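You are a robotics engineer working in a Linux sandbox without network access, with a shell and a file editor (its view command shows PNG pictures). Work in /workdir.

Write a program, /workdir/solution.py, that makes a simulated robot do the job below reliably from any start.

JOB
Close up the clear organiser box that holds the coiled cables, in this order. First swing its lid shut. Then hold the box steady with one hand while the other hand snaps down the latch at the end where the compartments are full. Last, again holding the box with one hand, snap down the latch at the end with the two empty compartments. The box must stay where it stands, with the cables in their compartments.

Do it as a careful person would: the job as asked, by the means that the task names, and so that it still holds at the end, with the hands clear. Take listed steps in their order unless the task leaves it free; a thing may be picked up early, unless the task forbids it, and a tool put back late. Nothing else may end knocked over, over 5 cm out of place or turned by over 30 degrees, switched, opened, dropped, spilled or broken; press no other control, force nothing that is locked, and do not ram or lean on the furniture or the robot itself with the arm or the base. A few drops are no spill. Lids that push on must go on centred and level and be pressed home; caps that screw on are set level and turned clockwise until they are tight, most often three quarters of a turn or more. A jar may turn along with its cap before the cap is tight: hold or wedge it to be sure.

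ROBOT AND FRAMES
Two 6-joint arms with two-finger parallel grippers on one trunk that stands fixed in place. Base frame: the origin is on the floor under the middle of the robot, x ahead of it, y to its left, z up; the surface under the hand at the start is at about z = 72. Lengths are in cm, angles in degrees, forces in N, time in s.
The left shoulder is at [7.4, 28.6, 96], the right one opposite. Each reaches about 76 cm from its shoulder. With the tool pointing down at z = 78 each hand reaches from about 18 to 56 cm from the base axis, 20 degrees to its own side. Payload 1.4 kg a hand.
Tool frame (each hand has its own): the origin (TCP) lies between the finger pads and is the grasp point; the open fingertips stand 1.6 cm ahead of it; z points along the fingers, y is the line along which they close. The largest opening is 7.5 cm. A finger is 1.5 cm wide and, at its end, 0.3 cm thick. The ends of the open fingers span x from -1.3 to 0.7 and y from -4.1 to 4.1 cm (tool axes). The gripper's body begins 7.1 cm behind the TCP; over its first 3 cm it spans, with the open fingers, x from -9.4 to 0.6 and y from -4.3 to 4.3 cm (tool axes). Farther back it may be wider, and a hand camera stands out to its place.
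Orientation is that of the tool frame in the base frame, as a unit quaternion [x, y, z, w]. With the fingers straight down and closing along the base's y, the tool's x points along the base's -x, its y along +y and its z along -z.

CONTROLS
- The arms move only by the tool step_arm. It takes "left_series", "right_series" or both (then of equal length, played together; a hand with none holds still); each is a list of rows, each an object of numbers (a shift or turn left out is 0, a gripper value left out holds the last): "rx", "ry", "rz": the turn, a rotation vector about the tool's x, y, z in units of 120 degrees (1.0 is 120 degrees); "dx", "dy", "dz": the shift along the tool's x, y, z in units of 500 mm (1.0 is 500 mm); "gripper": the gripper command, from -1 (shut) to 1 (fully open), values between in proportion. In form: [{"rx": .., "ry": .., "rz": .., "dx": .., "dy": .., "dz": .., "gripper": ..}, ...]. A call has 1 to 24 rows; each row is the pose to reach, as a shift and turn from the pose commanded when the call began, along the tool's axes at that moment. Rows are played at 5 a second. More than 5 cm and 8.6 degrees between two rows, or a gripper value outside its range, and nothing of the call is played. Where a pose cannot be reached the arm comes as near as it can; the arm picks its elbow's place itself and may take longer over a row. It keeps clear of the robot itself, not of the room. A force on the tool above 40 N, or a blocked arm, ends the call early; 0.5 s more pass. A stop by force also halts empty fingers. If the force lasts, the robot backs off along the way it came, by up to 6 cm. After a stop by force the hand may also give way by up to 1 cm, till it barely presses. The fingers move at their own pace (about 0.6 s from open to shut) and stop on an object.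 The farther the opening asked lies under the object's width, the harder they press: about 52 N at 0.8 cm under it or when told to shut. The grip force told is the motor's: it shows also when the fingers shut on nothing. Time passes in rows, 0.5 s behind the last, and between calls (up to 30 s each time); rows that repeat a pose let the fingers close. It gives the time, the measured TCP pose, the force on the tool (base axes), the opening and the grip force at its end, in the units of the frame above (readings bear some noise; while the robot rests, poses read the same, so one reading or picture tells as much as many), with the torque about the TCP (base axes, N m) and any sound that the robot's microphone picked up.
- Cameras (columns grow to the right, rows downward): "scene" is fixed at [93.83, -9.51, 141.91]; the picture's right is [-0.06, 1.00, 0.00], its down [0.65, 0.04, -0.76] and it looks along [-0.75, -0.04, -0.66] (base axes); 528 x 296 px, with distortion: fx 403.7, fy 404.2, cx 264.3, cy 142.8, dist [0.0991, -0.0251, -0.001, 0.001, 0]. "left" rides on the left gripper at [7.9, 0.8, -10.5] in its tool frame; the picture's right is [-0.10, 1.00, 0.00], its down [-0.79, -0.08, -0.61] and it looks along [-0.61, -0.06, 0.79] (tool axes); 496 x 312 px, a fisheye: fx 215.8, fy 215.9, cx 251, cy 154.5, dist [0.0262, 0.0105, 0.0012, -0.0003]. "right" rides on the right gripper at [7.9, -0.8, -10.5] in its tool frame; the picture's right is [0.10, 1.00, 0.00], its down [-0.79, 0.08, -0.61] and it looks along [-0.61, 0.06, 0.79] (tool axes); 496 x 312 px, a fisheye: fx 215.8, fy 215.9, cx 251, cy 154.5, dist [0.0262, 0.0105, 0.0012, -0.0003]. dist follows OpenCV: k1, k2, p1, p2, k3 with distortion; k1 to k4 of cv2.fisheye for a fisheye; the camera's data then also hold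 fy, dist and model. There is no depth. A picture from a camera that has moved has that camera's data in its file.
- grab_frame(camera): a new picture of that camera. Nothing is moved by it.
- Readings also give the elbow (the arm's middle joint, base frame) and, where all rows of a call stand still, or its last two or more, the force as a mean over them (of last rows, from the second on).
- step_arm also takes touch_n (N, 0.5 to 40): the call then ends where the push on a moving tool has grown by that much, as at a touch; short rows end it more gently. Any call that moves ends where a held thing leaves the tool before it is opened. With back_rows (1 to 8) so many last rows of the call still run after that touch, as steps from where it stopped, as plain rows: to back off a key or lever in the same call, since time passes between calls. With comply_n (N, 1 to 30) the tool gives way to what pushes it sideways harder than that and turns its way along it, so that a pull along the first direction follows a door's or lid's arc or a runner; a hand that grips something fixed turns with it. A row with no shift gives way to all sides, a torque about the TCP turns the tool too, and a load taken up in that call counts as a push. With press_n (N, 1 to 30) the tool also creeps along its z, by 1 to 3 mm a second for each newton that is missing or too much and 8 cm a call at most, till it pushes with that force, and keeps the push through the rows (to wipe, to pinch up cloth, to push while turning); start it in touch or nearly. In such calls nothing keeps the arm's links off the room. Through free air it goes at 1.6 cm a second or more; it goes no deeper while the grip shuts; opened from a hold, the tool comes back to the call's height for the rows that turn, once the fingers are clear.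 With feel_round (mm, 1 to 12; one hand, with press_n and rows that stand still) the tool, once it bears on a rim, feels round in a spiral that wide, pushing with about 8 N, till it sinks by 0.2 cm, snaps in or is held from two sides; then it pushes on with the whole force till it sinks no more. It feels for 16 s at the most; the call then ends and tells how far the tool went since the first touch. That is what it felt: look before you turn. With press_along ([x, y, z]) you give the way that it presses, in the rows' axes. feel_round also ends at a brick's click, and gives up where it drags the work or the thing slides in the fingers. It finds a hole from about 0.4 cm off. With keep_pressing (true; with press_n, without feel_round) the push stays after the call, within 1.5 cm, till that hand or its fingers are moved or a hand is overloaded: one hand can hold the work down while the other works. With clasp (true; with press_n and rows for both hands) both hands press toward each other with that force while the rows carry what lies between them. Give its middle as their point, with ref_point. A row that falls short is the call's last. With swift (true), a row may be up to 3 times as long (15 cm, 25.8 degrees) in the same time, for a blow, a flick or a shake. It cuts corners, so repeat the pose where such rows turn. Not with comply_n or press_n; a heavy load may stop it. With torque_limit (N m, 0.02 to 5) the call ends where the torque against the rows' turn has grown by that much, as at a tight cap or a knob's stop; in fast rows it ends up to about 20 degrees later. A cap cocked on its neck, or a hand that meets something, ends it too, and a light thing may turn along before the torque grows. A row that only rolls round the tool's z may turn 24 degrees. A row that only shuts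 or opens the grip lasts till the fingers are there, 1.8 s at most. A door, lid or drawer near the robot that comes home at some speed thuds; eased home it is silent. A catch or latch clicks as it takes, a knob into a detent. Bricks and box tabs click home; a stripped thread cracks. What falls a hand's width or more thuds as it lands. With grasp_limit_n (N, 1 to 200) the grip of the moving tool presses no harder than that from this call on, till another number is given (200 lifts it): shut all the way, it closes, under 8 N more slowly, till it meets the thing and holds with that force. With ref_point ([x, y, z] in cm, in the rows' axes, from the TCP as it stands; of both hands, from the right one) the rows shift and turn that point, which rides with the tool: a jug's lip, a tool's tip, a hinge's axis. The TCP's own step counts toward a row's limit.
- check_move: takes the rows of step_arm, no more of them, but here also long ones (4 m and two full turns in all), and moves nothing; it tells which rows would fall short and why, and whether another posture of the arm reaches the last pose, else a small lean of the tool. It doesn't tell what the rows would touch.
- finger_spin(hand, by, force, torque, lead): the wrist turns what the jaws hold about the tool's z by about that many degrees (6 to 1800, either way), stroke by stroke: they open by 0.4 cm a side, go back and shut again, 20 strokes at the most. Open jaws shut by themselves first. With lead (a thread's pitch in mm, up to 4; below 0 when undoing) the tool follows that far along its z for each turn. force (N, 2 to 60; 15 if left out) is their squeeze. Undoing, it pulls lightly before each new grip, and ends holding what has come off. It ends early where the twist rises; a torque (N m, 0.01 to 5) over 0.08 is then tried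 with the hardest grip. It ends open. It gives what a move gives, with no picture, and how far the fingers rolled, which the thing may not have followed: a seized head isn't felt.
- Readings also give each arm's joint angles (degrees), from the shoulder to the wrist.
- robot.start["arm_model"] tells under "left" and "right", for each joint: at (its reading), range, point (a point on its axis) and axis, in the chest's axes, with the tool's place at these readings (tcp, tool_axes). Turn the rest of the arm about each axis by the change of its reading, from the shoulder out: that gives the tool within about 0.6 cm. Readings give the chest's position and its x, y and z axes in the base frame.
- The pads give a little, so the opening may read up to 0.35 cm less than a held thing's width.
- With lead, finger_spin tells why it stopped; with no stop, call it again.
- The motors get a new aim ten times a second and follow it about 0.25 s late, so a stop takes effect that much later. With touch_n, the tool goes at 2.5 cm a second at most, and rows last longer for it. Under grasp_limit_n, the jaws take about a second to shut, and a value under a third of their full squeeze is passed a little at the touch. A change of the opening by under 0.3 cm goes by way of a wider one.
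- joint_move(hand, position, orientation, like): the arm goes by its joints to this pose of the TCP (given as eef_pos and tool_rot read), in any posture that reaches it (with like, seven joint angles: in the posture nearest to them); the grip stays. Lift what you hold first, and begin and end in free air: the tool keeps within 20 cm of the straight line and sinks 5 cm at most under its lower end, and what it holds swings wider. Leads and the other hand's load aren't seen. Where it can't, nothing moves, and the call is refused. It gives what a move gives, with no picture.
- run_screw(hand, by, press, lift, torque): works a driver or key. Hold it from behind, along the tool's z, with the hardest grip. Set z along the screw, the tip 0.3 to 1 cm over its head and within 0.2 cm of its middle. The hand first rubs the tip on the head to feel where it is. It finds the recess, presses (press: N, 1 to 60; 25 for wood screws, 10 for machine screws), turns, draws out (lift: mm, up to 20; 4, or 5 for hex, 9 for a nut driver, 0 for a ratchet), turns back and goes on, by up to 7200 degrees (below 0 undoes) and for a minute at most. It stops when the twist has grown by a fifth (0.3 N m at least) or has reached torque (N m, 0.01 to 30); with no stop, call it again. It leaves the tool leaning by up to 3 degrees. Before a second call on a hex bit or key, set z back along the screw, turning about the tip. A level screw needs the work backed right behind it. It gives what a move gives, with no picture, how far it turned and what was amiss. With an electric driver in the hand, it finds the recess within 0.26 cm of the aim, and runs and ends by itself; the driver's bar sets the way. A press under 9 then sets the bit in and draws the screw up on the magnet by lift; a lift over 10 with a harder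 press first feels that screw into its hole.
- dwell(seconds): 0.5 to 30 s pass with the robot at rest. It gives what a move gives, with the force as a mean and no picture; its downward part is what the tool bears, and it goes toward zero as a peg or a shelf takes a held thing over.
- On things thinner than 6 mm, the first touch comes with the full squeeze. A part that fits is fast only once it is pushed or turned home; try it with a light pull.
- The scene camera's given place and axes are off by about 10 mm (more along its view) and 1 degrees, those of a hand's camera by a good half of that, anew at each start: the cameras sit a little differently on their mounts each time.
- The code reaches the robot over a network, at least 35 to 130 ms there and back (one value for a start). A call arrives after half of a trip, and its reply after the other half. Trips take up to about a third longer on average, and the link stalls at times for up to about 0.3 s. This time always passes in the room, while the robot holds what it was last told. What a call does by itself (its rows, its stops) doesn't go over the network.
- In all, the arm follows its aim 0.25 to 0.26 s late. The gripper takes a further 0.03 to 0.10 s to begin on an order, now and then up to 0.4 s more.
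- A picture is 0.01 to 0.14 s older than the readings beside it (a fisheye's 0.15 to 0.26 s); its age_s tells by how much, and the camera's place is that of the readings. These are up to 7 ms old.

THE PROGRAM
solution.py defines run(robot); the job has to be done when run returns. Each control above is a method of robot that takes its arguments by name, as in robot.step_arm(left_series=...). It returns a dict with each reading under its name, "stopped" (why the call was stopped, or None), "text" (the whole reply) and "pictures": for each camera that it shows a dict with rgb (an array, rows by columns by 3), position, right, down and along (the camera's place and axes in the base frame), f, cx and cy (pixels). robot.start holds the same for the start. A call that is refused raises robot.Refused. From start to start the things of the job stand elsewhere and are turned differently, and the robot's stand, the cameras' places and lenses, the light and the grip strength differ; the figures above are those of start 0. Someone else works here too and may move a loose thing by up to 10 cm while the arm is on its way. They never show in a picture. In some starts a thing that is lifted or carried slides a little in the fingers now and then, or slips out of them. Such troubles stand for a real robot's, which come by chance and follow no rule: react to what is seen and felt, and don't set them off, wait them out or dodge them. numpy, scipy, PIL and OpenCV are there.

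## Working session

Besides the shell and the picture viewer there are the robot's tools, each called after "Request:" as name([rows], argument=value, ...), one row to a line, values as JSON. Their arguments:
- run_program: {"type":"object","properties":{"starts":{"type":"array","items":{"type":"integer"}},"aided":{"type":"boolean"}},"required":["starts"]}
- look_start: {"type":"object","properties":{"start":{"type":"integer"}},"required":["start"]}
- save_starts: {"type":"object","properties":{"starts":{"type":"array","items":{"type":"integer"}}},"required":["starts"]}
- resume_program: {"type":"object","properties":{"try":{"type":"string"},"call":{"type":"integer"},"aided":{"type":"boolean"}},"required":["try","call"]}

Start 0 reads:
t: 0.0
left_eef_pos: [26.79, 4.56, 101.96]
left_tool_rot: [0.002, 1.0, -0.005, 0.0]
left_wrist_force: [-0.2, 0.4, -0.5]
left_moment: [-0.01, -0.01, -0.04]
left_gripper_width: 7.51
left_finger_force: 0.1
left_joint angles: [45.1, 19.8, 0.0, 72.1, 87.6, 89.6, 44.9]
left_elbow: [13.76, 22.52, 120.53]
right_eef_pos: [33.61, -26.5, 101.92]
right_tool_rot: [0.0, 1.0, 0.004, 0.002]
right_wrist_force: [0.7, -0.1, -0.2]
right_moment: [0.02, -0.01, -0.01]
right_gripper_width: 7.48
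right_finger_force: 0.2
right_joint angles: [6.0, 11.4, 0.0, 83.0, 85.3, 89.6, 6.0]
right_elbow: [13.25, -29.15, 121.88]
chest position: [-0.01, -0.01, 96.0]
chest axes: [[1.0, 0.0002, 0.0], [-0.0002, 1.0, 0.0], [0.0, 0.0, 1.0]]
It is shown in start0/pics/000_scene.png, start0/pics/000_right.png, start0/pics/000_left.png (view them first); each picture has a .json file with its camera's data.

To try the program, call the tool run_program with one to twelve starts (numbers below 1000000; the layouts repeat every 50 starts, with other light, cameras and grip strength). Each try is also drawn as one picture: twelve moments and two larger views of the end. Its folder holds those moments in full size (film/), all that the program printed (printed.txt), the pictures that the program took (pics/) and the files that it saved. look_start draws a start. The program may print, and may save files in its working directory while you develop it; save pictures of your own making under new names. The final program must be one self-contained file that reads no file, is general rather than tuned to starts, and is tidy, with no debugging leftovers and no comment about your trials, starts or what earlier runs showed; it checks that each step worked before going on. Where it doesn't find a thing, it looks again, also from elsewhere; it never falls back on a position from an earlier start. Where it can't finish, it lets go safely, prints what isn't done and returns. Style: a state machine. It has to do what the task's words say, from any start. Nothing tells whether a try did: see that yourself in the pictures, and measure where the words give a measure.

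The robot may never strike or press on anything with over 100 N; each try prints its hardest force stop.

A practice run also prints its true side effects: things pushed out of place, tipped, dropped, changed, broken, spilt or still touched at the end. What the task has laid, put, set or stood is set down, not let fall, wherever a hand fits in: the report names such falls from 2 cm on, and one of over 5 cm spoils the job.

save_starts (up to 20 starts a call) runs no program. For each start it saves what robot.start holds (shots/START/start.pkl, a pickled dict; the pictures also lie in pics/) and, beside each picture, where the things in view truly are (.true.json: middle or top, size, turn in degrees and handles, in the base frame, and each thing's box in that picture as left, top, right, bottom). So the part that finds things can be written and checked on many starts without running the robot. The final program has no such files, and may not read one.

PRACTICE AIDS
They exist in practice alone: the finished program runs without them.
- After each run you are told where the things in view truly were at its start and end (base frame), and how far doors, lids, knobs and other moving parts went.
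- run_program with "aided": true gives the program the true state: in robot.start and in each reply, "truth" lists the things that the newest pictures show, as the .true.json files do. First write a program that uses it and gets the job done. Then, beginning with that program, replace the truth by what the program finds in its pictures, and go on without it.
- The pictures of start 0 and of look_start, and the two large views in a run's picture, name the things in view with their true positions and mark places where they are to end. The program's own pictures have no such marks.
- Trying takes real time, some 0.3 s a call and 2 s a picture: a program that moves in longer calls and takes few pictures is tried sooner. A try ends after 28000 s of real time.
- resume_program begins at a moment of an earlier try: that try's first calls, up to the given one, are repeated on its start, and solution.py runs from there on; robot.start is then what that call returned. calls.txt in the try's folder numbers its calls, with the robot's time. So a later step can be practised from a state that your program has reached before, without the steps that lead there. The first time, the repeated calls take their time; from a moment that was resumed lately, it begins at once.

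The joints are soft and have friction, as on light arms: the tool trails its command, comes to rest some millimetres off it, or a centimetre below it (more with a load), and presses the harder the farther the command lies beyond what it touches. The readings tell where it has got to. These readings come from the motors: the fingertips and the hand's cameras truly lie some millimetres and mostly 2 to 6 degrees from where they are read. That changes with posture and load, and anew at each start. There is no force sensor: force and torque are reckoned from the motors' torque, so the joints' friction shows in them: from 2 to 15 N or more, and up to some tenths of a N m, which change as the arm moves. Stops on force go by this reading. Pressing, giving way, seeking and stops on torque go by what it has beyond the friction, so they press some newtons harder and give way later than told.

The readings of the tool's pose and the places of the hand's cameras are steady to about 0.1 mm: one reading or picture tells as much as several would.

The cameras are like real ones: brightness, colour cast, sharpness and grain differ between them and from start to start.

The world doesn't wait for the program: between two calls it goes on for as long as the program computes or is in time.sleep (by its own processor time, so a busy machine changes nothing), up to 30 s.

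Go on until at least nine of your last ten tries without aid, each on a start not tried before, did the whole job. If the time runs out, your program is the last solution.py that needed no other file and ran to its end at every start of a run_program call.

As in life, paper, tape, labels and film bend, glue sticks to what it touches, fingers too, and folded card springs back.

```bash
cd /workdir; ls -laR . | head -50; cat start0/pics/*.json
```

```text
.:
total 16
drwxr-xr-x  4 agent agent 4096 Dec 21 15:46 .
drwxr-xr-x 22 root  root  4096 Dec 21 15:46 ..
drwxr-xr-x  2 agent agent 4096 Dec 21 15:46 pics
drwxr-xr-x  3 agent agent 4096 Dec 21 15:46 start0

./pics:
total 8
drwxr-xr-x 2 agent agent 4096 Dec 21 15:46 .
drwxr-xr-x 4 agent agent 4096 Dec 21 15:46 ..

./start0:
total 12
drwxr-xr-x 3 agent agent 4096 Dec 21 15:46 .
drwxr-xr-x 4 agent agent 4096 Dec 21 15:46 ..
drwxr-xr-x 2 agent agent 4096 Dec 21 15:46 pics

./start0/pics:
total 636
drwxr-xr-x 2 agent agent   4096 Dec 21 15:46 .
drwxr-xr-x 3 agent agent   4096 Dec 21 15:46 ..
-rw-r--r-- 1 agent agent    268 Jan  1  1970 000_left.json
-rw-r--r-- 1 agent agent 203161 Jan  1  1970 000_left.png
-rw-r--r-- 1 agent agent    271 Jan  1  1970 000_right.json
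-rw-r--r-- 1 agent agent 201625 Jan  1  1970 000_right.png
-rw-r--r-- 1 agent agent    272 Jan  1  1970 000_scene.json
-rw-r--r-- 1 agent agent 220023 Jan  1  1970 000_scene.png
{"position": [18.8, 5.39, 112.43], "right": [0.0994, 0.995, -0.0109], "down": [0.7875, -0.072, 0.612], "along": [0.6083, -0.0693, -0.7907], "f": 215.8, "cx": 251.0, "cy": 154.5, "fy": 215.9, "dist": [0.0262, 0.0105, 0.0012, -0.0003], "model": "fisheye", "age_s": 0.22}{"position": [25.77, -27.3, 112.37], "right": [-0.0982, 0.9952, 0.006], "down": [0.7854, 0.0738, 0.6146], "along": [0.6111, 0.0651, -0.7889], "f": 215.8, "cx": 251.0, "cy": 154.5, "fy": 215.9, "dist": [0.0262, 0.0105, 0.0012, -0.0003], "model": "fisheye", "age_s": 0.172}{"position": [93.83, -9.51, 141.91], "right": [-0.0574, 0.9984, 0.0], "down": [0.6543, 0.0376, -0.7553], "along": [-0.754, -0.0433, -0.6554], "f": 403.7, "cx": 264.3, "cy": 142.8, "fy": 404.2, "dist": [0.0991, -0.0251, -0.001, 0.001, 0], "model": "radial", "age_s": 0.027}
```

View /workdir/start0/pics/000_scene.png

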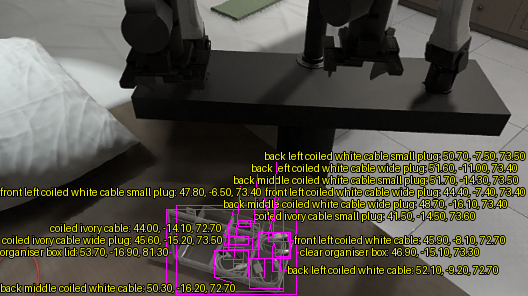

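View /workdir/start0/pics/000_right.png

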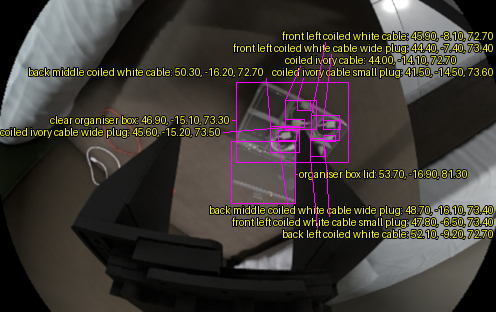

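View /workdir/start0/pics/000_left.png

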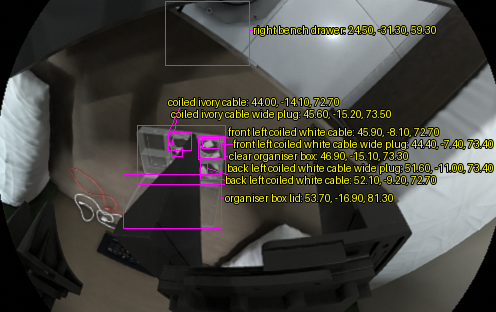

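Request:
save_starts(starts=[0,1,2,3,4,5,6,7,8,9,10,11,12,13,14,15,16,17,18,19])

```text
shots/0: start.pkl, pics/000_scene.true.json, pics/000_right.true.json, pics/000_left.true.json
shots/1: start.pkl, pics/000_scene.true.json, pics/000_right.true.json, pics/000_left.true.json
shots/2: start.pkl, pics/000_scene.true.json, pics/000_right.true.json, pics/000_left.true.json
shots/3: start.pkl, pics/000_scene.true.json, pics/000_right.true.json, pics/000_left.true.json
shots/4: start.pkl, pics/000_scene.true.json, pics/000_right.true.json, pics/000_left.true.json
shots/5: start.pkl, pics/000_scene.true.json, pics/000_right.true.json, pics/000_left.true.json
shots/6: start.pkl, pics/000_scene.true.json, pics/000_right.true.json, pics/000_left.true.json
shots/7: start.pkl, pics/000_scene.true.json, pics/000_right.true.json, pics/000_left.true.json
shots/8: start.pkl, pics/000_scene.true.json, pics/000_right.true.json, pics/000_left.true.json
shots/9: start.pkl, pics/000_scene.true.json, pics/000_right.true.json, pics/000_left.true.json
shots/10: start.pkl, pics/000_scene.true.json, pics/000_right.true.json, pics/000_left.true.json
shots/11: start.pkl, pics/000_scene.true.json, pics/000_right.true.json, pics/000_left.true.json
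shots/12: start.pkl, pics/000_scene.true.json, pics/000_right.true.json, pics/000_left.true.json
shots/13: start.pkl, pics/000_scene.true.json, pics/000_right.true.json, pics/000_left.true.json
shots/14: start.pkl, pics/000_scene.true.json, pics/000_right.true.json, pics/000_left.true.json
shots/15: start.pkl, pics/000_scene.true.json, pics/000_right.true.json, pics/000_left.true.json
shots/16: start.pkl, pics/000_scene.true.json, pics/000_right.true.json, pics/000_left.true.json
shots/17: start.pkl, pics/000_scene.true.json, pics/000_right.true.json, pics/000_left.true.json
shots/18: start.pkl, pics/000_scene.true.json, pics/000_right.true.json, pics/000_left.true.json
shots/19: start.pkl, pics/000_scene.true.json, pics/000_right.true.json, pics/000_left.true.json
```

```bash
cd /workdir; ls -R shots | head -40; nproc; free -g; python3 -c "import cv2,scipy,numpy;print(cv2.__version__,scipy.__version__,numpy.__version__)"; pip list 2>/dev/null
```

```text
shots:
0
1
10
11
12
13
14
15
16
17
18
19
2
3
4
5
6
7
8
9

shots/0:
pics
start.pkl

shots/0/pics:
000_left.json
000_left.png
000_left.true.json
000_right.json
000_right.png
000_right.true.json
000_scene.json
000_scene.png
000_scene.true.json

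shots/1:
pics
start.pkl
2
               total        used        free      shared  buff/cache   available
Mem:               3           0           3           0           0           3
Swap:              0           0           0
4.12.0 1.16.1 2.3.5
```

```bash
cd /workdir; cat shots/0/pics/000_scene.true.json; echo; cat shots/0/pics/000_left.true.json; echo; python3 -c "
import pickle
d=pickle.load(open('shots/0/start.pkl','rb'))
for k,v in d.items():
    if k=='pictures':
        for c,p in v.items(): print(c,{a:(b if a!='rgb' else b.shape) for a,b in p.items()})
    else: print(k,':',v)
"; python3 --version; which gcc g++ cc
```

```text
{"time_s": 0.0, "things": [{"name": "organiser box lid", "centre": [53.7, -16.9, 81.3], "handles": [[53.0, -16.7, 87.7]], "moves": "turns", "axis": [0.26, 0.97, 0.0], "pivot": [53.5, -16.9, 74.7], "now": 86.3, "shut_open": [0.0, 200.0], "box": [166, 209, 283, 291]}, {"name": "clear organiser box", "centre": [46.9, -15.1, 73.3], "size": [20.3, 13.2, 2.7], "yaw": -105.0, "tilt": 0, "foot_top_z": [72.0, 74.7], "box": [176, 205, 296, 294]}, {"name": "coiled ivory cable small plug", "centre": [41.5, -14.5, 73.6], "size": [1.1, 0.6, 2.8], "yaw": 160.0, "tilt": 86, "foot_top_z": [73.2, 74.0], "box": [238, 220, 250, 226]}, {"name": "coiled ivory cable wide plug", "centre": [45.6, -15.2, 73.5], "size": [1.5, 0.8, 3.8], "yaw": -172.0, "tilt": 89, "foot_top_z": [73.0, 73.9], "box": [229, 236, 248, 244]}, {"name": "coiled ivory cable", "centre": [44.0, -14.1, 72.7], "corners": [[47.0, -14.3, 73.0], [44.7, -11.3, 73.5], [41.1, -14.5, 72.7], [43.6, -17.4, 72.7]], "top_z": 73.8, "box": [228, 223, 259, 249]}, {"name": "back middle coiled white cable wide plug", "centre": [48.7, -16.1, 73.4], "size": [1.5, 0.8, 3.8], "yaw": 26.0, "tilt": 89, "foot_top_z":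 [72.9, 73.8], "box": [223, 247, 243, 259]}, {"name": "back middle coiled white cable", "centre": [50.3, -16.2, 72.7], "corners": [[51.4, -18.9, 73.6], [52.6, -14.5, 72.7], [48.9, -13.3, 72.5], [47.6, -17.3, 72.7]], "top_z": 73.8, "box": [214, 250, 248, 277]}, {"name": "front left coiled white cable wide plug", "centre": [44.4, -7.4, 73.4], "size": [1.5, 0.8, 3.8], "yaw": 17.0, "tilt": 88, "foot_top_z": [72.9, 73.9], "box": [268, 232, 288, 241]}, {"name": "back middle coiled white cable small plug", "centre": [51.7, -14.3, 73.5], "size": [1.1, 0.6, 2.8], "yaw": 29.0, "tilt": 82, "foot_top_z": [73.0, 74.0], "box": [233, 263, 248, 271]}, {"name": "front left coiled white cable", "centre": [45.9, -8.1, 72.7], "corners": [[47.4, -10.6, 73.5], [48.3, -6.5, 72.7], [44.5, -5.2, 72.5], [43.4, -9.5, 72.7]], "top_z": 73.6, "box": [258, 232, 290, 258]}, {"name": "back left coiled white cable wide plug", "centre": [51.6, -11.0, 73.4], "size": [1.5, 0.8, 3.8], "yaw": 113.0, "tilt": 88, "foot_top_z": [73.0, 73.9], "box": [251, 258, 264, 277]}, {"name": "front left coiled white cable small plug", "centre": [47.8, -6.5, 73.4], "size": [1.1, 0.6, 2.8], "yaw": 17.0, "tilt": 83, "foot_top_z": [72.9, 73.8], "box": [275, 249, 289, 256]}, {"name": "back left coiled white cable small plug", "centre": [50.7, -7.5, 73.5], "size": [1.1, 0.6, 2.8], "yaw": 111.0, "tilt": 86, "foot_top_z": [73.1, 73.9], "box": [272, 258, 280, 271]}, {"name": "back left coiled white cable", "centre": [52.1, -9.2, 72.7], "corners": [[53.3, -11.9, 72.7], [54.7, -7.8, 73.4], [50.6, -6.7, 72.7], [49.3, -11.0, 72.5]], "top_z": 73.6, "box": [249, 258, 283, 288]}, {"name": "right bench drawer", "centre": [24.5, -31.3, 59.3], "handles": [[8.2, -15.1, 61.5]], "moves": "slides", "axis": [-0.71, 0.71, 0.0], "now": 0.0, "shut_open":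 [0.0, 36.0]}]}
{"time_s": 0.0, "things": [{"name": "organiser box lid", "centre": [53.7, -16.9, 81.3], "handles": [[53.0, -16.7, 87.7]], "moves": "turns", "axis": [0.26, 0.97, 0.0], "pivot": [53.5, -16.9, 74.7], "now": 86.3, "shut_open": [0.0, 200.0], "box": [123, 174, 221, 228]}, {"name": "clear organiser box", "centre": [46.9, -15.1, 73.3], "size": [20.3, 13.2, 2.7], "yaw": -105.0, "tilt": 0, "foot_top_z": [72.0, 74.7], "box": [137, 125, 225, 184]}, {"name": "coiled ivory cable small plug", "centre": [41.5, -14.5, 73.6], "size": [1.1, 0.6, 2.8], "yaw": 160.0, "tilt": 86, "foot_top_z": [73.2, 74.0]}, {"name": "coiled ivory cable wide plug", "centre": [45.6, -15.2, 73.5], "size": [1.5, 0.8, 3.8], "yaw": -172.0, "tilt": 89, "foot_top_z": [73.0, 73.9], "box": [171, 147, 182, 156]}, {"name": "coiled ivory cable", "centre": [44.0, -14.1, 72.7], "corners": [[47.0, -14.3, 73.0], [44.7, -11.3, 73.5], [41.1, -14.5, 72.7], [43.6, -17.4, 72.7]], "top_z": 73.8, "box": [168, 132, 191, 150]}, {"name": "back middle coiled white cable wide plug", "centre": [48.7, -16.1, 73.4], "size": [1.5, 0.8, 3.8], "yaw": 26.0, "tilt": 89, "foot_top_z": [72.9, 73.8]}, {"name": "back middle coiled white cable", "centre": [50.3, -16.2, 72.7], "corners": [[51.4, -18.9, 73.6], [52.6, -14.5, 72.7], [48.9, -13.3, 72.5], [47.6, -17.3, 72.7]], "top_z": 73.8}, {"name": "front left coiled white cable wide plug", "centre": [44.4, -7.4, 73.4], "size": [1.5, 0.8, 3.8], "yaw": 17.0, "tilt": 88, "foot_top_z": [72.9, 73.9], "box": [202, 138, 219, 148]}, {"name": "back middle coiled white cable small plug", "centre": [51.7, -14.3, 73.5], "size": [1.1, 0.6, 2.8], "yaw": 29.0, "tilt": 82, "foot_top_z": [73.0, 74.0]}, {"name": "front left coiled white cable", "centre": [45.9, -8.1, 72.7], "corners": [[47.4, -10.6, 73.5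], [48.3, -6.5, 72.7], [44.5, -5.2, 72.5], [43.4, -9.5, 72.7]], "top_z": 73.6, "box": [198, 136, 224, 159]}, {"name": "back left coiled white cable wide plug", "centre": [51.6, -11.0, 73.4], "size": [1.5, 0.8, 3.8], "yaw": 113.0, "tilt": 88, "foot_top_z": [73.0, 73.9], "box": [200, 163, 207, 175]}, {"name": "front left coiled white cable small plug", "centre": [47.8, -6.5, 73.4], "size": [1.1, 0.6, 2.8], "yaw": 17.0, "tilt": 83, "foot_top_z": [72.9, 73.8]}, {"name": "back left coiled white cable small plug", "centre": [50.7, -7.5, 73.5], "size": [1.1, 0.6, 2.8], "yaw": 111.0, "tilt": 86, "foot_top_z": [73.1, 73.9]}, {"name": "back left coiled white cable", "centre": [52.1, -9.2, 72.7], "corners": [[53.3, -11.9, 72.7], [54.7, -7.8, 73.4], [50.6, -6.7, 72.7], [49.3, -11.0, 72.5]], "top_z": 73.6, "box": [200, 158, 221, 179]}, {"name": "right bench drawer", "centre": [24.5, -31.3, 59.3], "handles": [[8.2, -15.1, 61.5]], "moves": "slides", "axis": [-0.71, 0.71, 0.0], "now": 0.0, "shut_open": [0.0, 36.0], "box": [165, 1, 249, 65]}]}
stopped : None
text : t: 0.0
left_eef_pos: [26.79, 4.56, 101.96]
left_tool_rot: [0.002, 1.0, -0.005, 0.0]
left_wrist_force: [-0.2, 0.4, -0.5]
left_moment: [-0.01, -0.01, -0.04]
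left_gripper_width: 7.51
left_finger_force: 0.1
left_joint angles: [45.1, 19.8, 0.0, 72.1, 87.6, 89.6, 44.9]
left_elbow: [13.76, 22.52, 120.53]
right_eef_pos: [33.61, -26.5, 101.92]
right_tool_rot: [0.0, 1.0, 0.004, 0.002]
right_wrist_force: [0.7, -0.1, -0.2]
right_moment: [0.02, -0.01, -0.01]
right_gripper_width: 7.48
right_finger_force: 0.2
right_joint angles: [6.0, 11.4, 0.0, 83.0, 85.3, 89.6, 6.0]
right_elbow: [13.25, -29.15, 121.88]
chest position: [-0.01, -0.01, 96.0]
chest axes: [[1.0, 0.0002, 0.0], [-0.0002, 1.0, 0.0], [0.0, 0.0, 1.0]]
t : 0.0
left_eef_pos : [26.79, 4.56, 101.96]
left_tool_rot : [0.002, 1.0, -0.005, 0.0]
left_wrist_force : [-0.2, 0.4, -0.5]
left_moment : [-0.01, -0.01, -0.04]
left_gripper_width : 7.51
left_finger_force : 0.1
left_joint angles : [45.1, 19.8, 0.0, 72.1, 87.6, 89.6, 44.9]
left_elbow : [13.76, 22.52, 120.53]
right_eef_pos : [33.61, -26.5, 101.92]
right_tool_rot : [0.0, 1.0, 0.004, 0.002]
right_wrist_force : [0.7, -0.1, -0.2]
right_moment : [0.02, -0.01, -0.01]
right_gripper_width : 7.48
right_finger_force : 0.2
right_joint angles : [6.0, 11.4, 0.0, 83.0, 85.3, 89.6, 6.0]
right_elbow : [13.25, -29.15, 121.88]
chest position : [-0.01, -0.01, 96.0]
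chest axes : [[1.0, 0.0002, 0.0], [-0.0002, 1.0, 0.0], [0.0, 0.0, 1.0]]
scene {'position': array([ 93.83,  -9.51, 141.91]), 'right': array([-0.0574,  0.9984,  0.    ]), 'down': array([ 0.6543,  0.0376, -0.7553]), 'along': array([-0.754 , -0.0433, -0.6554]), 'f': 403.7, 'cx': 264.3, 'cy': 142.8, 'fy': 404.2, 'dist': array([ 0.0991, -0.0251, -0.001 ,  0.001 ,  0.    ]), 'model': 'radial', 'age_s': 0.027, 'rgb': (296, 528, 3)}
right {'position': array([ 25.77, -27.3 , 112.37]), 'right': array([-0.0982,  0.9952,  0.006 ]), 'down': array([0.7854, 0.0738, 0.6146]), 'along': array([ 0.6111,  0.0651, -0.7889]), 'f': 215.8, 'cx': 251.0, 'cy': 154.5, 'fy': 215.9, 'dist': array([ 0.0262,  0.0105,  0.0012, -0.0003]), 'model': 'fisheye', 'age_s': 0.172, 'rgb': (312, 496, 3)}
left {'position': array([ 18.8 ,   5.39, 112.43]), 'right': array([ 0.0994,  0.995 , -0.0109]), 'down': array([ 0.7875, -0.072 ,  0.612 ]), 'along': array([ 0.6083, -0.0693, -0.7907]), 'f': 215.8, 'cx': 251.0, 'cy': 154.5, 'fy': 215.9, 'dist': array([ 0.0262,  0.0105,  0.0012, -0.0003]), 'model': 'fisheye', 'age_s': 0.22, 'rgb': (312, 496, 3)}
arm_model : {'left': {'at': [45.11, 19.83, 0.0, 72.14, 87.63, 89.57, 44.95], 'range': [[-148.0, 173.0], [-88.0, 118.0], [0.0, 0.0], [2.0, 175.0], [-88.0, 88.0], [2.0, 178.0], [-118.0, 118.0]], 'point': [[6.0, 30.0, -4.09], [7.41, 28.58, 0.0], [7.41, 28.58, 0.0], [13.73, 22.24, 24.83], [31.16, 4.75, 29.99], [33.98, 1.91, 22.62], [31.19, 4.67, 19.06]], 'axis': [[0.0, 0.0, -1.0], [0.7084, 0.7058, 0.0], [0.0, 0.0, 0.0], [0.7084, 0.7058, 0.0], [0.7084, 0.7058, 0.0], [0.7058, -0.7084, 0.007], [0.0004, 0.0103, 0.9999]], 'slides': [False, False, False, False, False, False, False], 'tcp': [26.79, 4.55, 5.96], 'tool_axes': [[-1.0, 0.0029, 0.0003], [0.0029, 0.9999, -0.0103], [-0.0004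, -0.0103, -0.9999]]}, 'right': {'at': [6.05, 11.4, 0.0, 83.03, 85.34, 89.64, 6.03], 'range': [[-148.0, 173.0], [-88.0, 118.0], [0.0, 0.0], [2.0, 175.0], [-88.0, 88.0], [2.0, 178.0], [-118.0, 118.0]], 'point': [[6.0, -30.0, -4.09], [7.99, -29.79, 0.0], [7.99, -29.79, 0.0], [13.18, -29.24, 25.88], [37.93, -26.61, 29.97], [41.89, -26.2, 22.58], [37.97, -26.59, 19.04]], 'axis': [[0.0, 0.0, 1.0], [-0.1054, 0.9944, 0.0], [0.0, 0.0, 0.0], [-0.1054, 0.9944, 0.0], [-0.1054, 0.9944, 0.0], [-0.9944, -0.1054, -0.0041], [0.0034, 0.0067, -1.0]], 'slides': [False, False, False, False, False, False, False], 'tcp': [33.62, -26.5, 5.92], 'tool_axes': [[-1.0, -0.0003, -0.0034], [-0.0003, 1.0, 0.0067], [0.0034, 0.0067, -1.0]]}}
Python 3.13.15which: no gcc in (/usr/local/sbin:/usr/local/bin:/usr/sbin:/usr/bin:/sbin:/bin)
which: no g++ in (/usr/local/sbin:/usr/local/bin:/usr/sbin:/usr/bin:/sbin:/bin)
which: no cc in (/usr/local/sbin:/usr/local/bin:/usr/sbin:/usr/bin:/sbin:/bin)
```

```bash
cd /workdir; mkdir -p v; cat > mont.py <<'E'
import sys,cv2,numpy as np
def mont(ims,cols,scale=1,labels=None):
    ims=[cv2.resize(i,None,fx=scale,fy=scale,interpolation=cv2.INTER_CUBIC) for i in ims]
    h=max(i.shape[0] for i in ims);w=max(i.shape[1] for i in ims)
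    rows=(len(ims)+cols-1)//cols
    o=np.zeros((rows*h,cols*w,3),np.uint8)
    for k,i in enumerate(ims):
        y,x=k//cols*h,k%cols*w
        o[y:y+i.shape[0],x:x+i.shape[1]]=i
        if labels: cv2.putText(o,str(labels[k]),(x+4,y+16),0,.55,(0,255,255),1)
    return o
E
python3 -c "
from mont import *
ims=[cv2.imread(f'shots/{s}/pics/000_scene.png') for s in range(12)]
cv2.imwrite('v/a.png',mont(ims,3,1,list(range(12))))
cv2.imwrite('v/b.png',mont([cv2.imread(f'shots/0/pics/000_{c}.png') for c in ['scene','right']],1,2.5))
"
```

```text
(no output)
```

View /workdir/v/a.png

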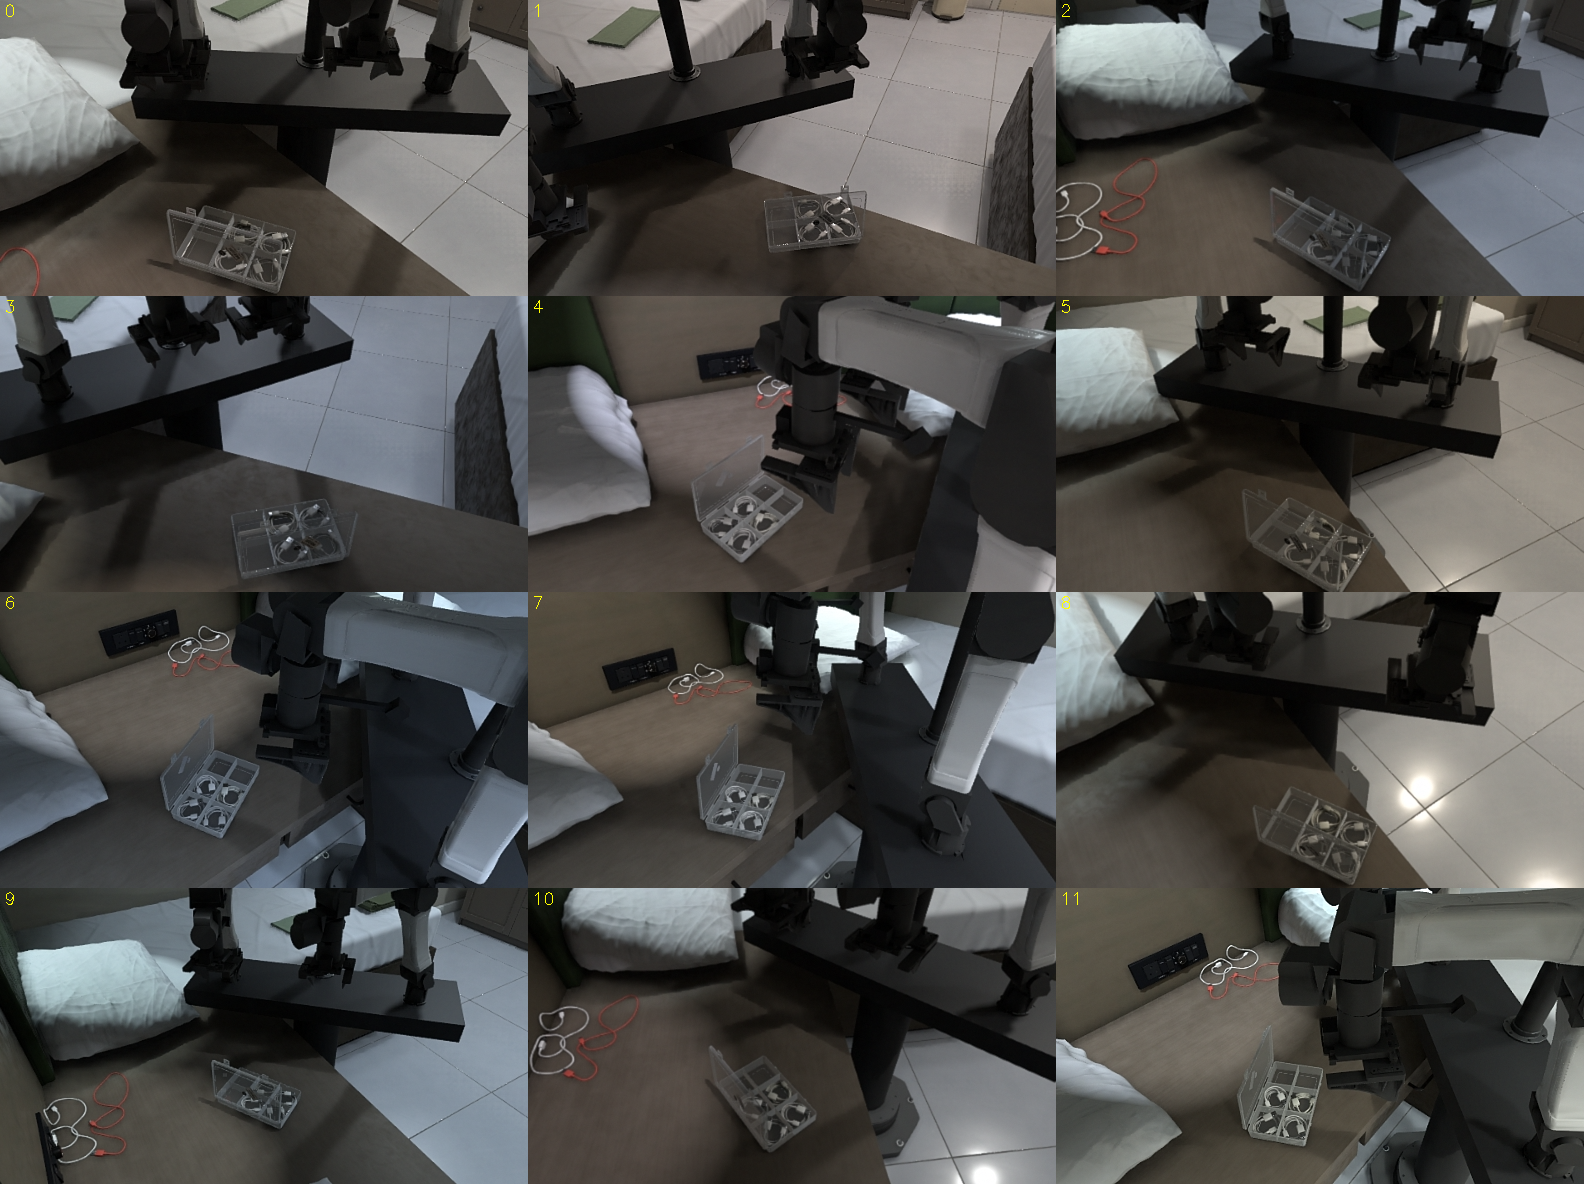

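View /workdir/v/b.png

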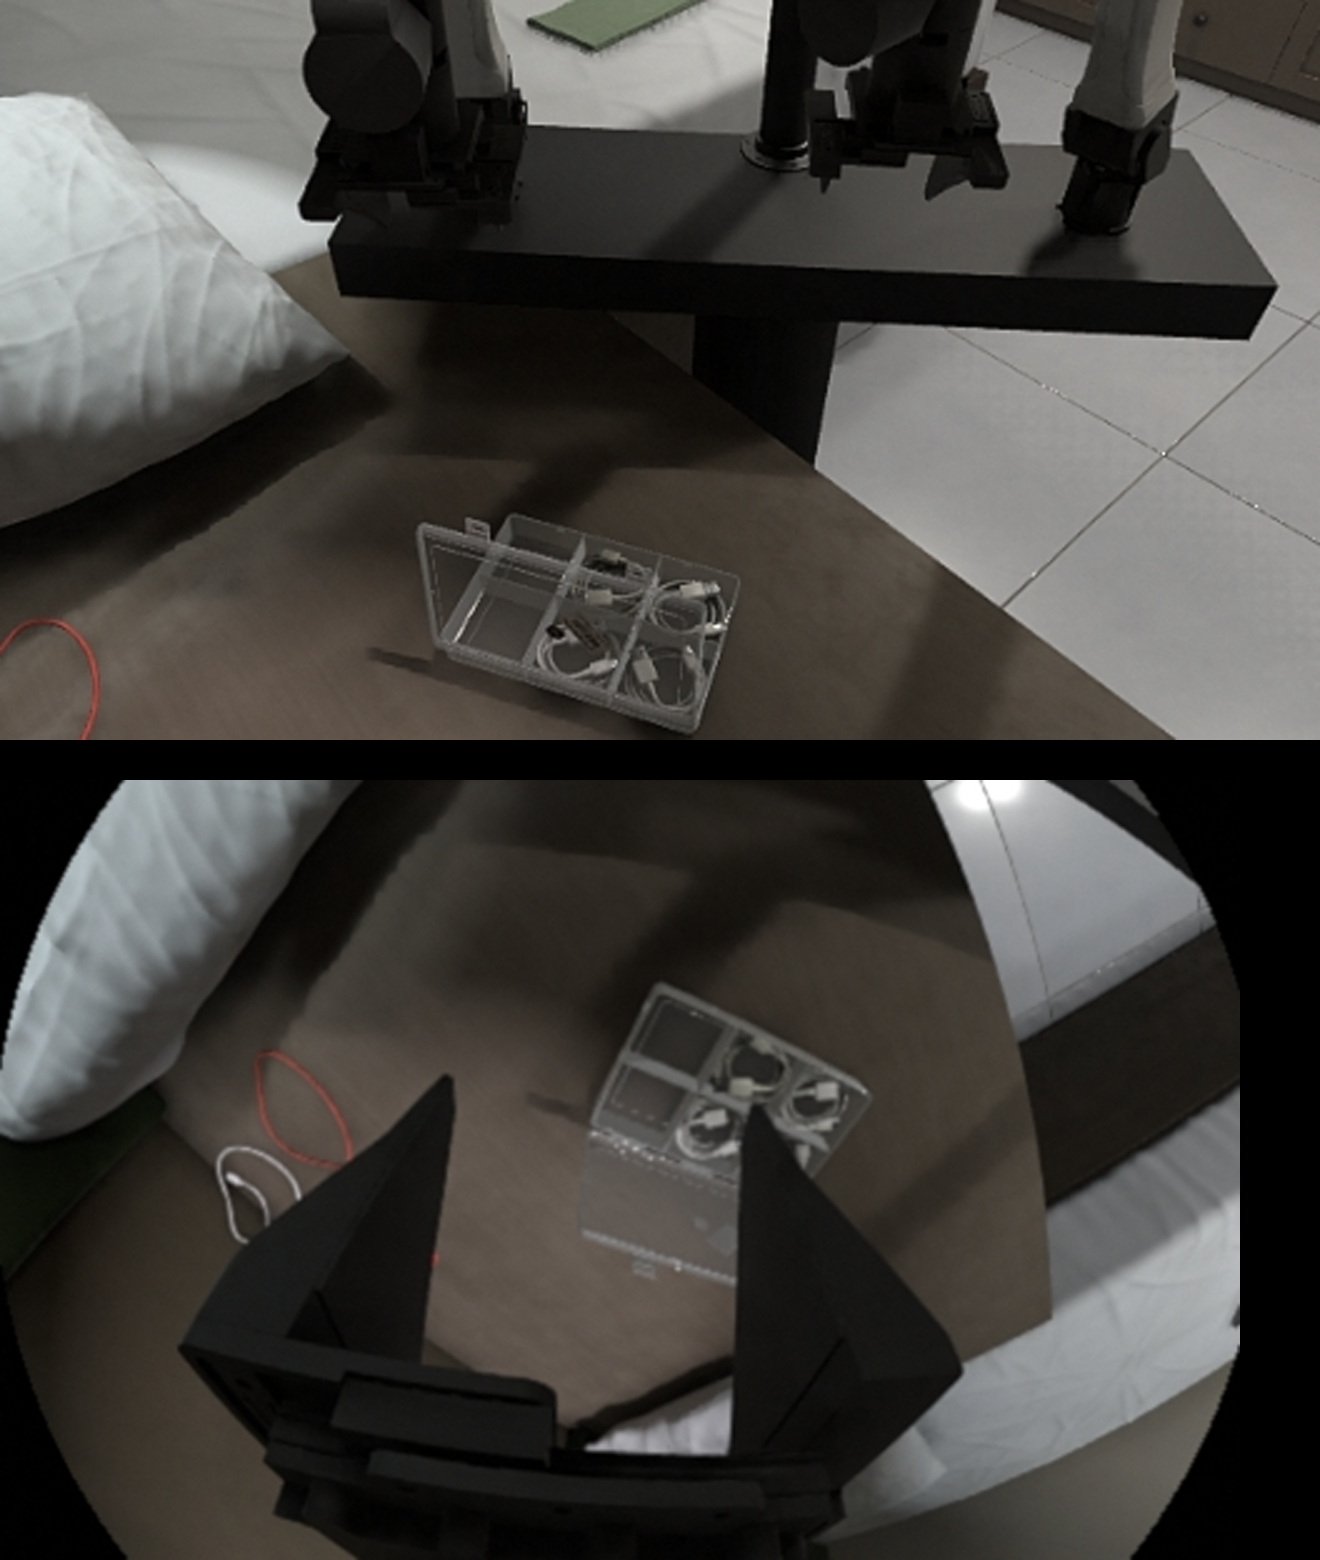

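Request:
save_starts(starts=[20,21,22,23,24,25,26,27,28,29,30,31,32,33,34,35,36,37,38,39])

```text
shots/20: start.pkl, pics/000_scene.true.json, pics/000_right.true.json, pics/000_left.true.json
shots/21: start.pkl, pics/000_scene.true.json, pics/000_right.true.json, pics/000_left.true.json
shots/22: start.pkl, pics/000_scene.true.json, pics/000_right.true.json, pics/000_left.true.json
shots/23: start.pkl, pics/000_scene.true.json, pics/000_right.true.json, pics/000_left.true.json
shots/24: start.pkl, pics/000_scene.true.json, pics/000_right.true.json, pics/000_left.true.json
shots/25: start.pkl, pics/000_scene.true.json, pics/000_right.true.json, pics/000_left.true.json
shots/26: start.pkl, pics/000_scene.true.json, pics/000_right.true.json, pics/000_left.true.json
shots/27: start.pkl, pics/000_scene.true.json, pics/000_right.true.json, pics/000_left.true.json
shots/28: start.pkl, pics/000_scene.true.json, pics/000_right.true.json, pics/000_left.true.json
shots/29: start.pkl, pics/000_scene.true.json, pics/000_right.true.json, pics/000_left.true.json
shots/30: start.pkl, pics/000_scene.true.json, pics/000_right.true.json, pics/000_left.true.json
shots/31: start.pkl, pics/000_scene.true.json, pics/000_right.true.json, pics/000_left.true.json
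shots/32: start.pkl, pics/000_scene.true.json, pics/000_right.true.json, pics/000_left.true.json
shots/33: start.pkl, pics/000_scene.true.json, pics/000_right.true.json, pics/000_left.true.json
shots/34: start.pkl, pics/000_scene.true.json, pics/000_right.true.json, pics/000_left.true.json
shots/35: start.pkl, pics/000_scene.true.json, pics/000_right.true.json, pics/000_left.true.json
shots/36: start.pkl, pics/000_scene.true.json, pics/000_right.true.json, pics/000_left.true.json
shots/37: start.pkl, pics/000_scene.true.json, pics/000_right.true.json, pics/000_left.true.json
shots/38: start.pkl, pics/000_scene.true.json, pics/000_right.true.json, pics/000_left.true.json
shots/39: start.pkl, pics/000_scene.true.json, pics/000_right.true.json, pics/000_left.true.json
```

```bash
cd /workdir; cat > lay.py <<'E'
import json,glob,pickle,numpy as np,os
for s in sorted(int(x) for x in os.listdir('shots')):
    T={}
    for c in ['scene','left','right']:
        for t in json.load(open(f'shots/{s}/pics/000_{c}.true.json'))['things']: T.setdefault(t['name'],t)
    d=pickle.load(open(f'shots/{s}/start.pkl','rb'))
    b=T['clear organiser box'];l=T['organiser box lid']
    cab=np.mean([t['centre'] for n,t in T.items() if 'coiled' in n and 'plug' not in n],0)
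    ax=np.array(l['axis'])
    print(s,b['centre'],b['size'],b['yaw'],'lid',l['now'],l['axis'][:2],'full',round((cab-b['centre'])@ax,1),'L',np.round(d['left_eef_pos']),'R',np.round(d['right_eef_pos']),'cam',np.round(d['pictures']['scene']['position']),[n for n in T if 'coiled' not in n and 'organiser' not in n])
E
python3 lay.py
```

```text
0 [46.9, -15.1, 73.3] [20.3, 13.2, 2.7] -105.0 lid 86.3 [0.26, 0.97] full 3.4 L [ 27.   5. 102.] R [ 34. -26. 102.] cam [ 94. -10. 142.] ['right bench drawer']
1 [47.4, 16.2, 73.3] [20.3, 13.2, 2.7] -105.0 lid 81.0 [0.25, 0.97] full 3.3 L [ 31.  24. 102.] R [ 40. -30.  88.] cam [ 98.  -9. 149.] ['red cable', 'right bench drawer']
2 [58.4, 3.4, 73.3] [20.3, 13.2, 2.7] -105.0 lid 86.3 [0.26, 0.97] full 3.4 L [ 29.  17. 102.] R [ 27. -45. 102.] cam [105.  16. 138.] ['right white pillow']
3 [54.1, 2.4, 73.3] [20.3, 13.2, 2.7] -105.0 lid 86.3 [0.26, 0.97] full 3.3 L [ 25.  10. 102.] R [ 26.  -8. 102.] cam [ 90. -21. 143.] []
4 [50.8, 5.6, 73.3] [20.3, 13.2, 2.7] -105.0 lid 86.3 [0.26, 0.97] full 3.4 L [ 29.  16. 102.] R [ 26.  -6. 102.] cam [ 18.  54. 141.] []
5 [45.5, 10.9, 73.3] [20.3, 13.2, 2.7] -105.0 lid 86.2 [0.26, 0.97] full 3.4 L [ 32.  23. 102.] R [ 27.  -6. 102.] cam [ 92.  28. 137.] []
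6 [49.0, 7.4, 73.3] [20.3, 13.2, 2.7] -105.0 lid 86.3 [0.26, 0.97] full 3.4 L [ 28.  18. 102.] R [ 26.  -6. 102.] cam [ 32.  55. 146.] []
7 [40.7, 8.6, 73.3] [20.3, 13.2, 2.7] -105.0 lid 86.1 [0.26, 0.97] full 3.4 L [ 29.  17. 102.] R [ 26.  -9. 102.] cam [ 33.  67. 133.] []
8 [45.4, 11.0, 73.3] [20.3, 13.2, 2.7] -105.0 lid 86.4 [0.26, 0.97] full 3.4 L [ 30.  25. 102.] R [ 26.  -7. 102.] cam [ 79.  17. 152.] []
9 [45.4, -9.5, 73.3] [20.3, 13.2, 2.7] -105.0 lid 86.3 [0.26, 0.97] full 3.4 L [ 27.   5. 102.] R [ 31. -23. 102.] cam [120.  13. 159.] []
10 [53.0, -3.6, 73.3] [20.3, 13.2, 2.7] -105.0 lid 86.4 [0.26, 0.97] full 3.4 L [ 26.   8. 102.] R [ 29. -16. 102.] cam [ 83.  28. 144.] []
11 [49.5, 7.0, 73.3] [20.3, 13.2, 2.7] -105.0 lid 86.4 [0.26, 0.97] full 3.3 L [ 32.  23. 102.] R [ 25. -10. 102.] cam [ 44.  58. 144.] ['right bench drawer']
12 [44.3, 12.1, 73.3] [20.3, 13.2, 2.7] -105.0 lid 85.5 [0.26, 0.97] full 4.6 L [ 32.  23. 102.] R [ 40. -30.  88.] cam [ 55. -45. 153.] ['red cable', 'right bench drawer']
13 [48.0, -6.9, 73.3] [20.3, 13.2, 2.7] -105.0 lid 86.3 [0.26, 0.97] full 3.4 L [ 27.   5. 102.] R [ 27. -19. 102.] cam [ 84.  -5. 149.] []
14 [53.9, -3.7, 73.3] [20.3, 13.2, 2.7] -60.0 lid 86.2 [-0.5, 0.87] full 3.4 L [ 26.   9. 102.] R [ 26. -10. 102.] cam [ 58. -62. 139.] []
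15 [54.8, -0.1, 73.3] [20.3, 13.2, 2.7] -60.0 lid 86.4 [-0.5, 0.87] full 3.4 L [ 25.  11. 102.] R [ 25. -10. 102.] cam [ 20. -46. 147.] []
16 [62.2, 1.3, 73.3] [20.3, 13.2, 2.7] -105.0 lid 86.5 [0.26, 0.97] full 3.4 L [ 30.  15. 102.] R [ 26.  -9. 102.] cam [100.  11. 144.] ['right bench drawer']
17 [60.7, -4.3, 73.3] [20.3, 13.2, 2.7] -105.0 lid 86.3 [0.26, 0.97] full 3.4 L [ 26.   8. 102.] R [ 30. -14. 102.] cam [ 18.  43. 143.] []
18 [53.5, -8.5, 73.3] [20.3, 13.2, 2.7] -105.0 lid 86.3 [0.26, 0.97] full 3.4 L [ 26.   7. 102.] R [ 29. -16. 102.] cam [ 92.  -1. 148.] ['right bench drawer']
19 [67.3, -3.8, 73.3] [20.3, 13.2, 2.7] -105.0 lid 86.2 [0.26, 0.97] full nan L [ 25.  11. 102.] R [ 29. -16. 102.] cam [ 48.  60. 140.] ['right bench drawer']
20 [61.7, -0.3, 73.3] [20.3, 13.2, 2.7] -105.0 lid 86.3 [0.26, 0.97] full 3.4 L [ 30.  15. 102.] R [ 25. -10. 102.] cam [ 20. -53. 138.] []
21 [55.3, 1.1, 73.3] [20.3, 13.2, 2.7] -105.0 lid 86.3 [0.26, 0.97] full 3.3 L [ 26.  11. 102.] R [ 25. -10. 102.] cam [ 62.  52. 141.] []
22 [48.7, 7.7, 73.3] [20.3, 13.2, 2.7] -105.0 lid 86.4 [0.26, 0.97] full 3.4 L [ 29.  16. 102.] R [ 27.  -5. 102.] cam [ 97.  -6. 135.] []
23 [53.6, -1.3, 73.3] [20.3, 13.2, 2.7] -105.0 lid 86.2 [0.26, 0.97] full 3.4 L [ 30.  14. 102.] R [ 29. -16. 102.] cam [ 88.  -0. 150.] ['right bench drawer']
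24 [59.5, -2.5, 73.3] [20.3, 13.2, 2.7] -105.0 lid 86.3 [0.26, 0.97] full 3.4 L [ 25.  10. 101.] R [ 29. -16. 102.] cam [ 89.  -8. 152.] ['right bench drawer']
25 [57.2, -4.9, 73.3] [20.3, 13.2, 2.7] -105.0 lid 86.2 [0.26, 0.97] full 3.4 L [ 26.   7. 102.] R [ 28. -18. 102.] cam [ 84. -22. 152.] ['right bench drawer']
26 [55.6, 0.6, 73.3] [20.3, 13.2, 2.7] -105.0 lid 86.4 [0.26, 0.97] full 3.3 L [ 30.  14. 102.] R [ 26. -46. 102.] cam [ 93.  25. 143.] ['right white pillow', 'red cable']
27 [48.3, -6.7, 73.3] [20.3, 13.2, 2.7] -105.0 lid 86.5 [0.26, 0.97] full 3.4 L [ 27.   6. 102.] R [ 29. -16. 102.] cam [ 81. -12. 152.] []
28 [50.1, 6.3, 73.3] [20.3, 13.2, 2.7] -105.0 lid 86.3 [0.26, 0.97] full 3.4 L [ 29.  17. 102.] R [ 27.  -6. 102.] cam [ 97.  -3. 138.] []
29 [58.8, -2.4, 73.3] [20.3, 13.2, 2.7] -105.0 lid 86.3 [0.26, 0.97] full 3.4 L [ 30.  14. 102.] R [ 30. -15. 102.] cam [ 94. -11. 148.] ['right bench drawer']
30 [58.7, 3.7, 73.3] [20.3, 13.2, 2.7] -105.0 lid 86.2 [0.26, 0.97] full 3.4 L [ 30.  14. 102.] R [ 26.  -8. 102.] cam [105.  14. 135.] []
31 [43.3, 6.1, 73.3] [20.3, 13.2, 2.7] -105.0 lid 86.5 [0.25, 0.97] full 3.3 L [ 28.  19. 102.] R [ 27.  -6. 102.] cam [104.  36. 169.] []
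32 [48.4, 15.1, 73.3] [20.3, 13.2, 2.7] -105.0 lid 86.3 [0.26, 0.97] full 3.4 L [ 27.  19. 102.] R [ 39. -30.  88.] cam [ 25.  59. 147.] ['red cable', 'right bench drawer']
33 [51.0, -4.0, 73.3] [20.3, 13.2, 2.7] -105.0 lid 86.3 [0.26, 0.97] full 3.4 L [ 27.   6. 102.] R [ 29. -17. 102.] cam [ 96.  13. 136.] []
34 [45.4, -9.5, 73.3] [20.3, 13.2, 2.7] -105.0 lid 86.4 [0.26, 0.97] full 3.4 L [ 26.   8. 102.] R [ 31. -25. 102.] cam [ 89.  10. 141.] []
35 [51.4, 5.0, 73.3] [20.3, 13.2, 2.7] -105.0 lid 86.3 [0.26, 0.97] full 3.3 L [ 29.  16. 102.] R [ 26.  -9. 102.] cam [ 68. -28. 153.] []
36 [55.8, 0.9, 73.3] [20.3, 13.2, 2.7] -105.0 lid 86.3 [0.26, 0.97] full 2.1 L [ 25.  10. 102.] R [ 30. -14. 102.] cam [ 83. -16. 152.] []
37 [59.4, 4.1, 73.3] [20.3, 13.2, 2.7] -105.0 lid 86.4 [0.26, 0.97] full 3.3 L [ 29.  17. 102.] R [ 25. -11. 102.] cam [ 95.  -8. 147.] ['right bench drawer']
38 [49.7, -12.4, 73.3] [20.3, 13.2, 2.7] -105.0 lid 86.3 [0.26, 0.97] full 3.4 L [ 31.  30. 102.] R [ 32. -23. 102.] cam [ 74. -29. 158.] ['right bench drawer']
39 [52.0, -2.9, 73.3] [20.3, 13.2, 2.7] -105.0 lid 86.2 [0.26, 0.97] full 3.3 L [ 26.   8. 102.] R [ 30. -15. 102.] cam [ 58.  51. 139.] ['right bench drawer']
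numpy/_core/fromnumeric.py:3860: RuntimeWarning: Mean of empty slice.
  return _methods._mean(a, axis=axis, dtype=dtype,
numpy/_core/_methods.py:144: RuntimeWarning: invalid value encountered in scalar divide
  ret = ret.dtype.type(ret / rcount)
```

```bash
cd /workdir; python3 -c "
from mont import *
r=list(range(12,27))
cv2.imwrite('v/a.png',mont([cv2.imread(f'shots/{s}/pics/000_scene.png') for s in r],3,1,r))
r=[1,2,4,12,14,16,19,20]
cv2.imwrite('v/b.png',mont([cv2.imread(f'shots/{s}/pics/000_{c}.png') for s in r for c in ['right','left']],4,1,[s for s in r for c in 'ab']))
"
```

```text
(no output)
```

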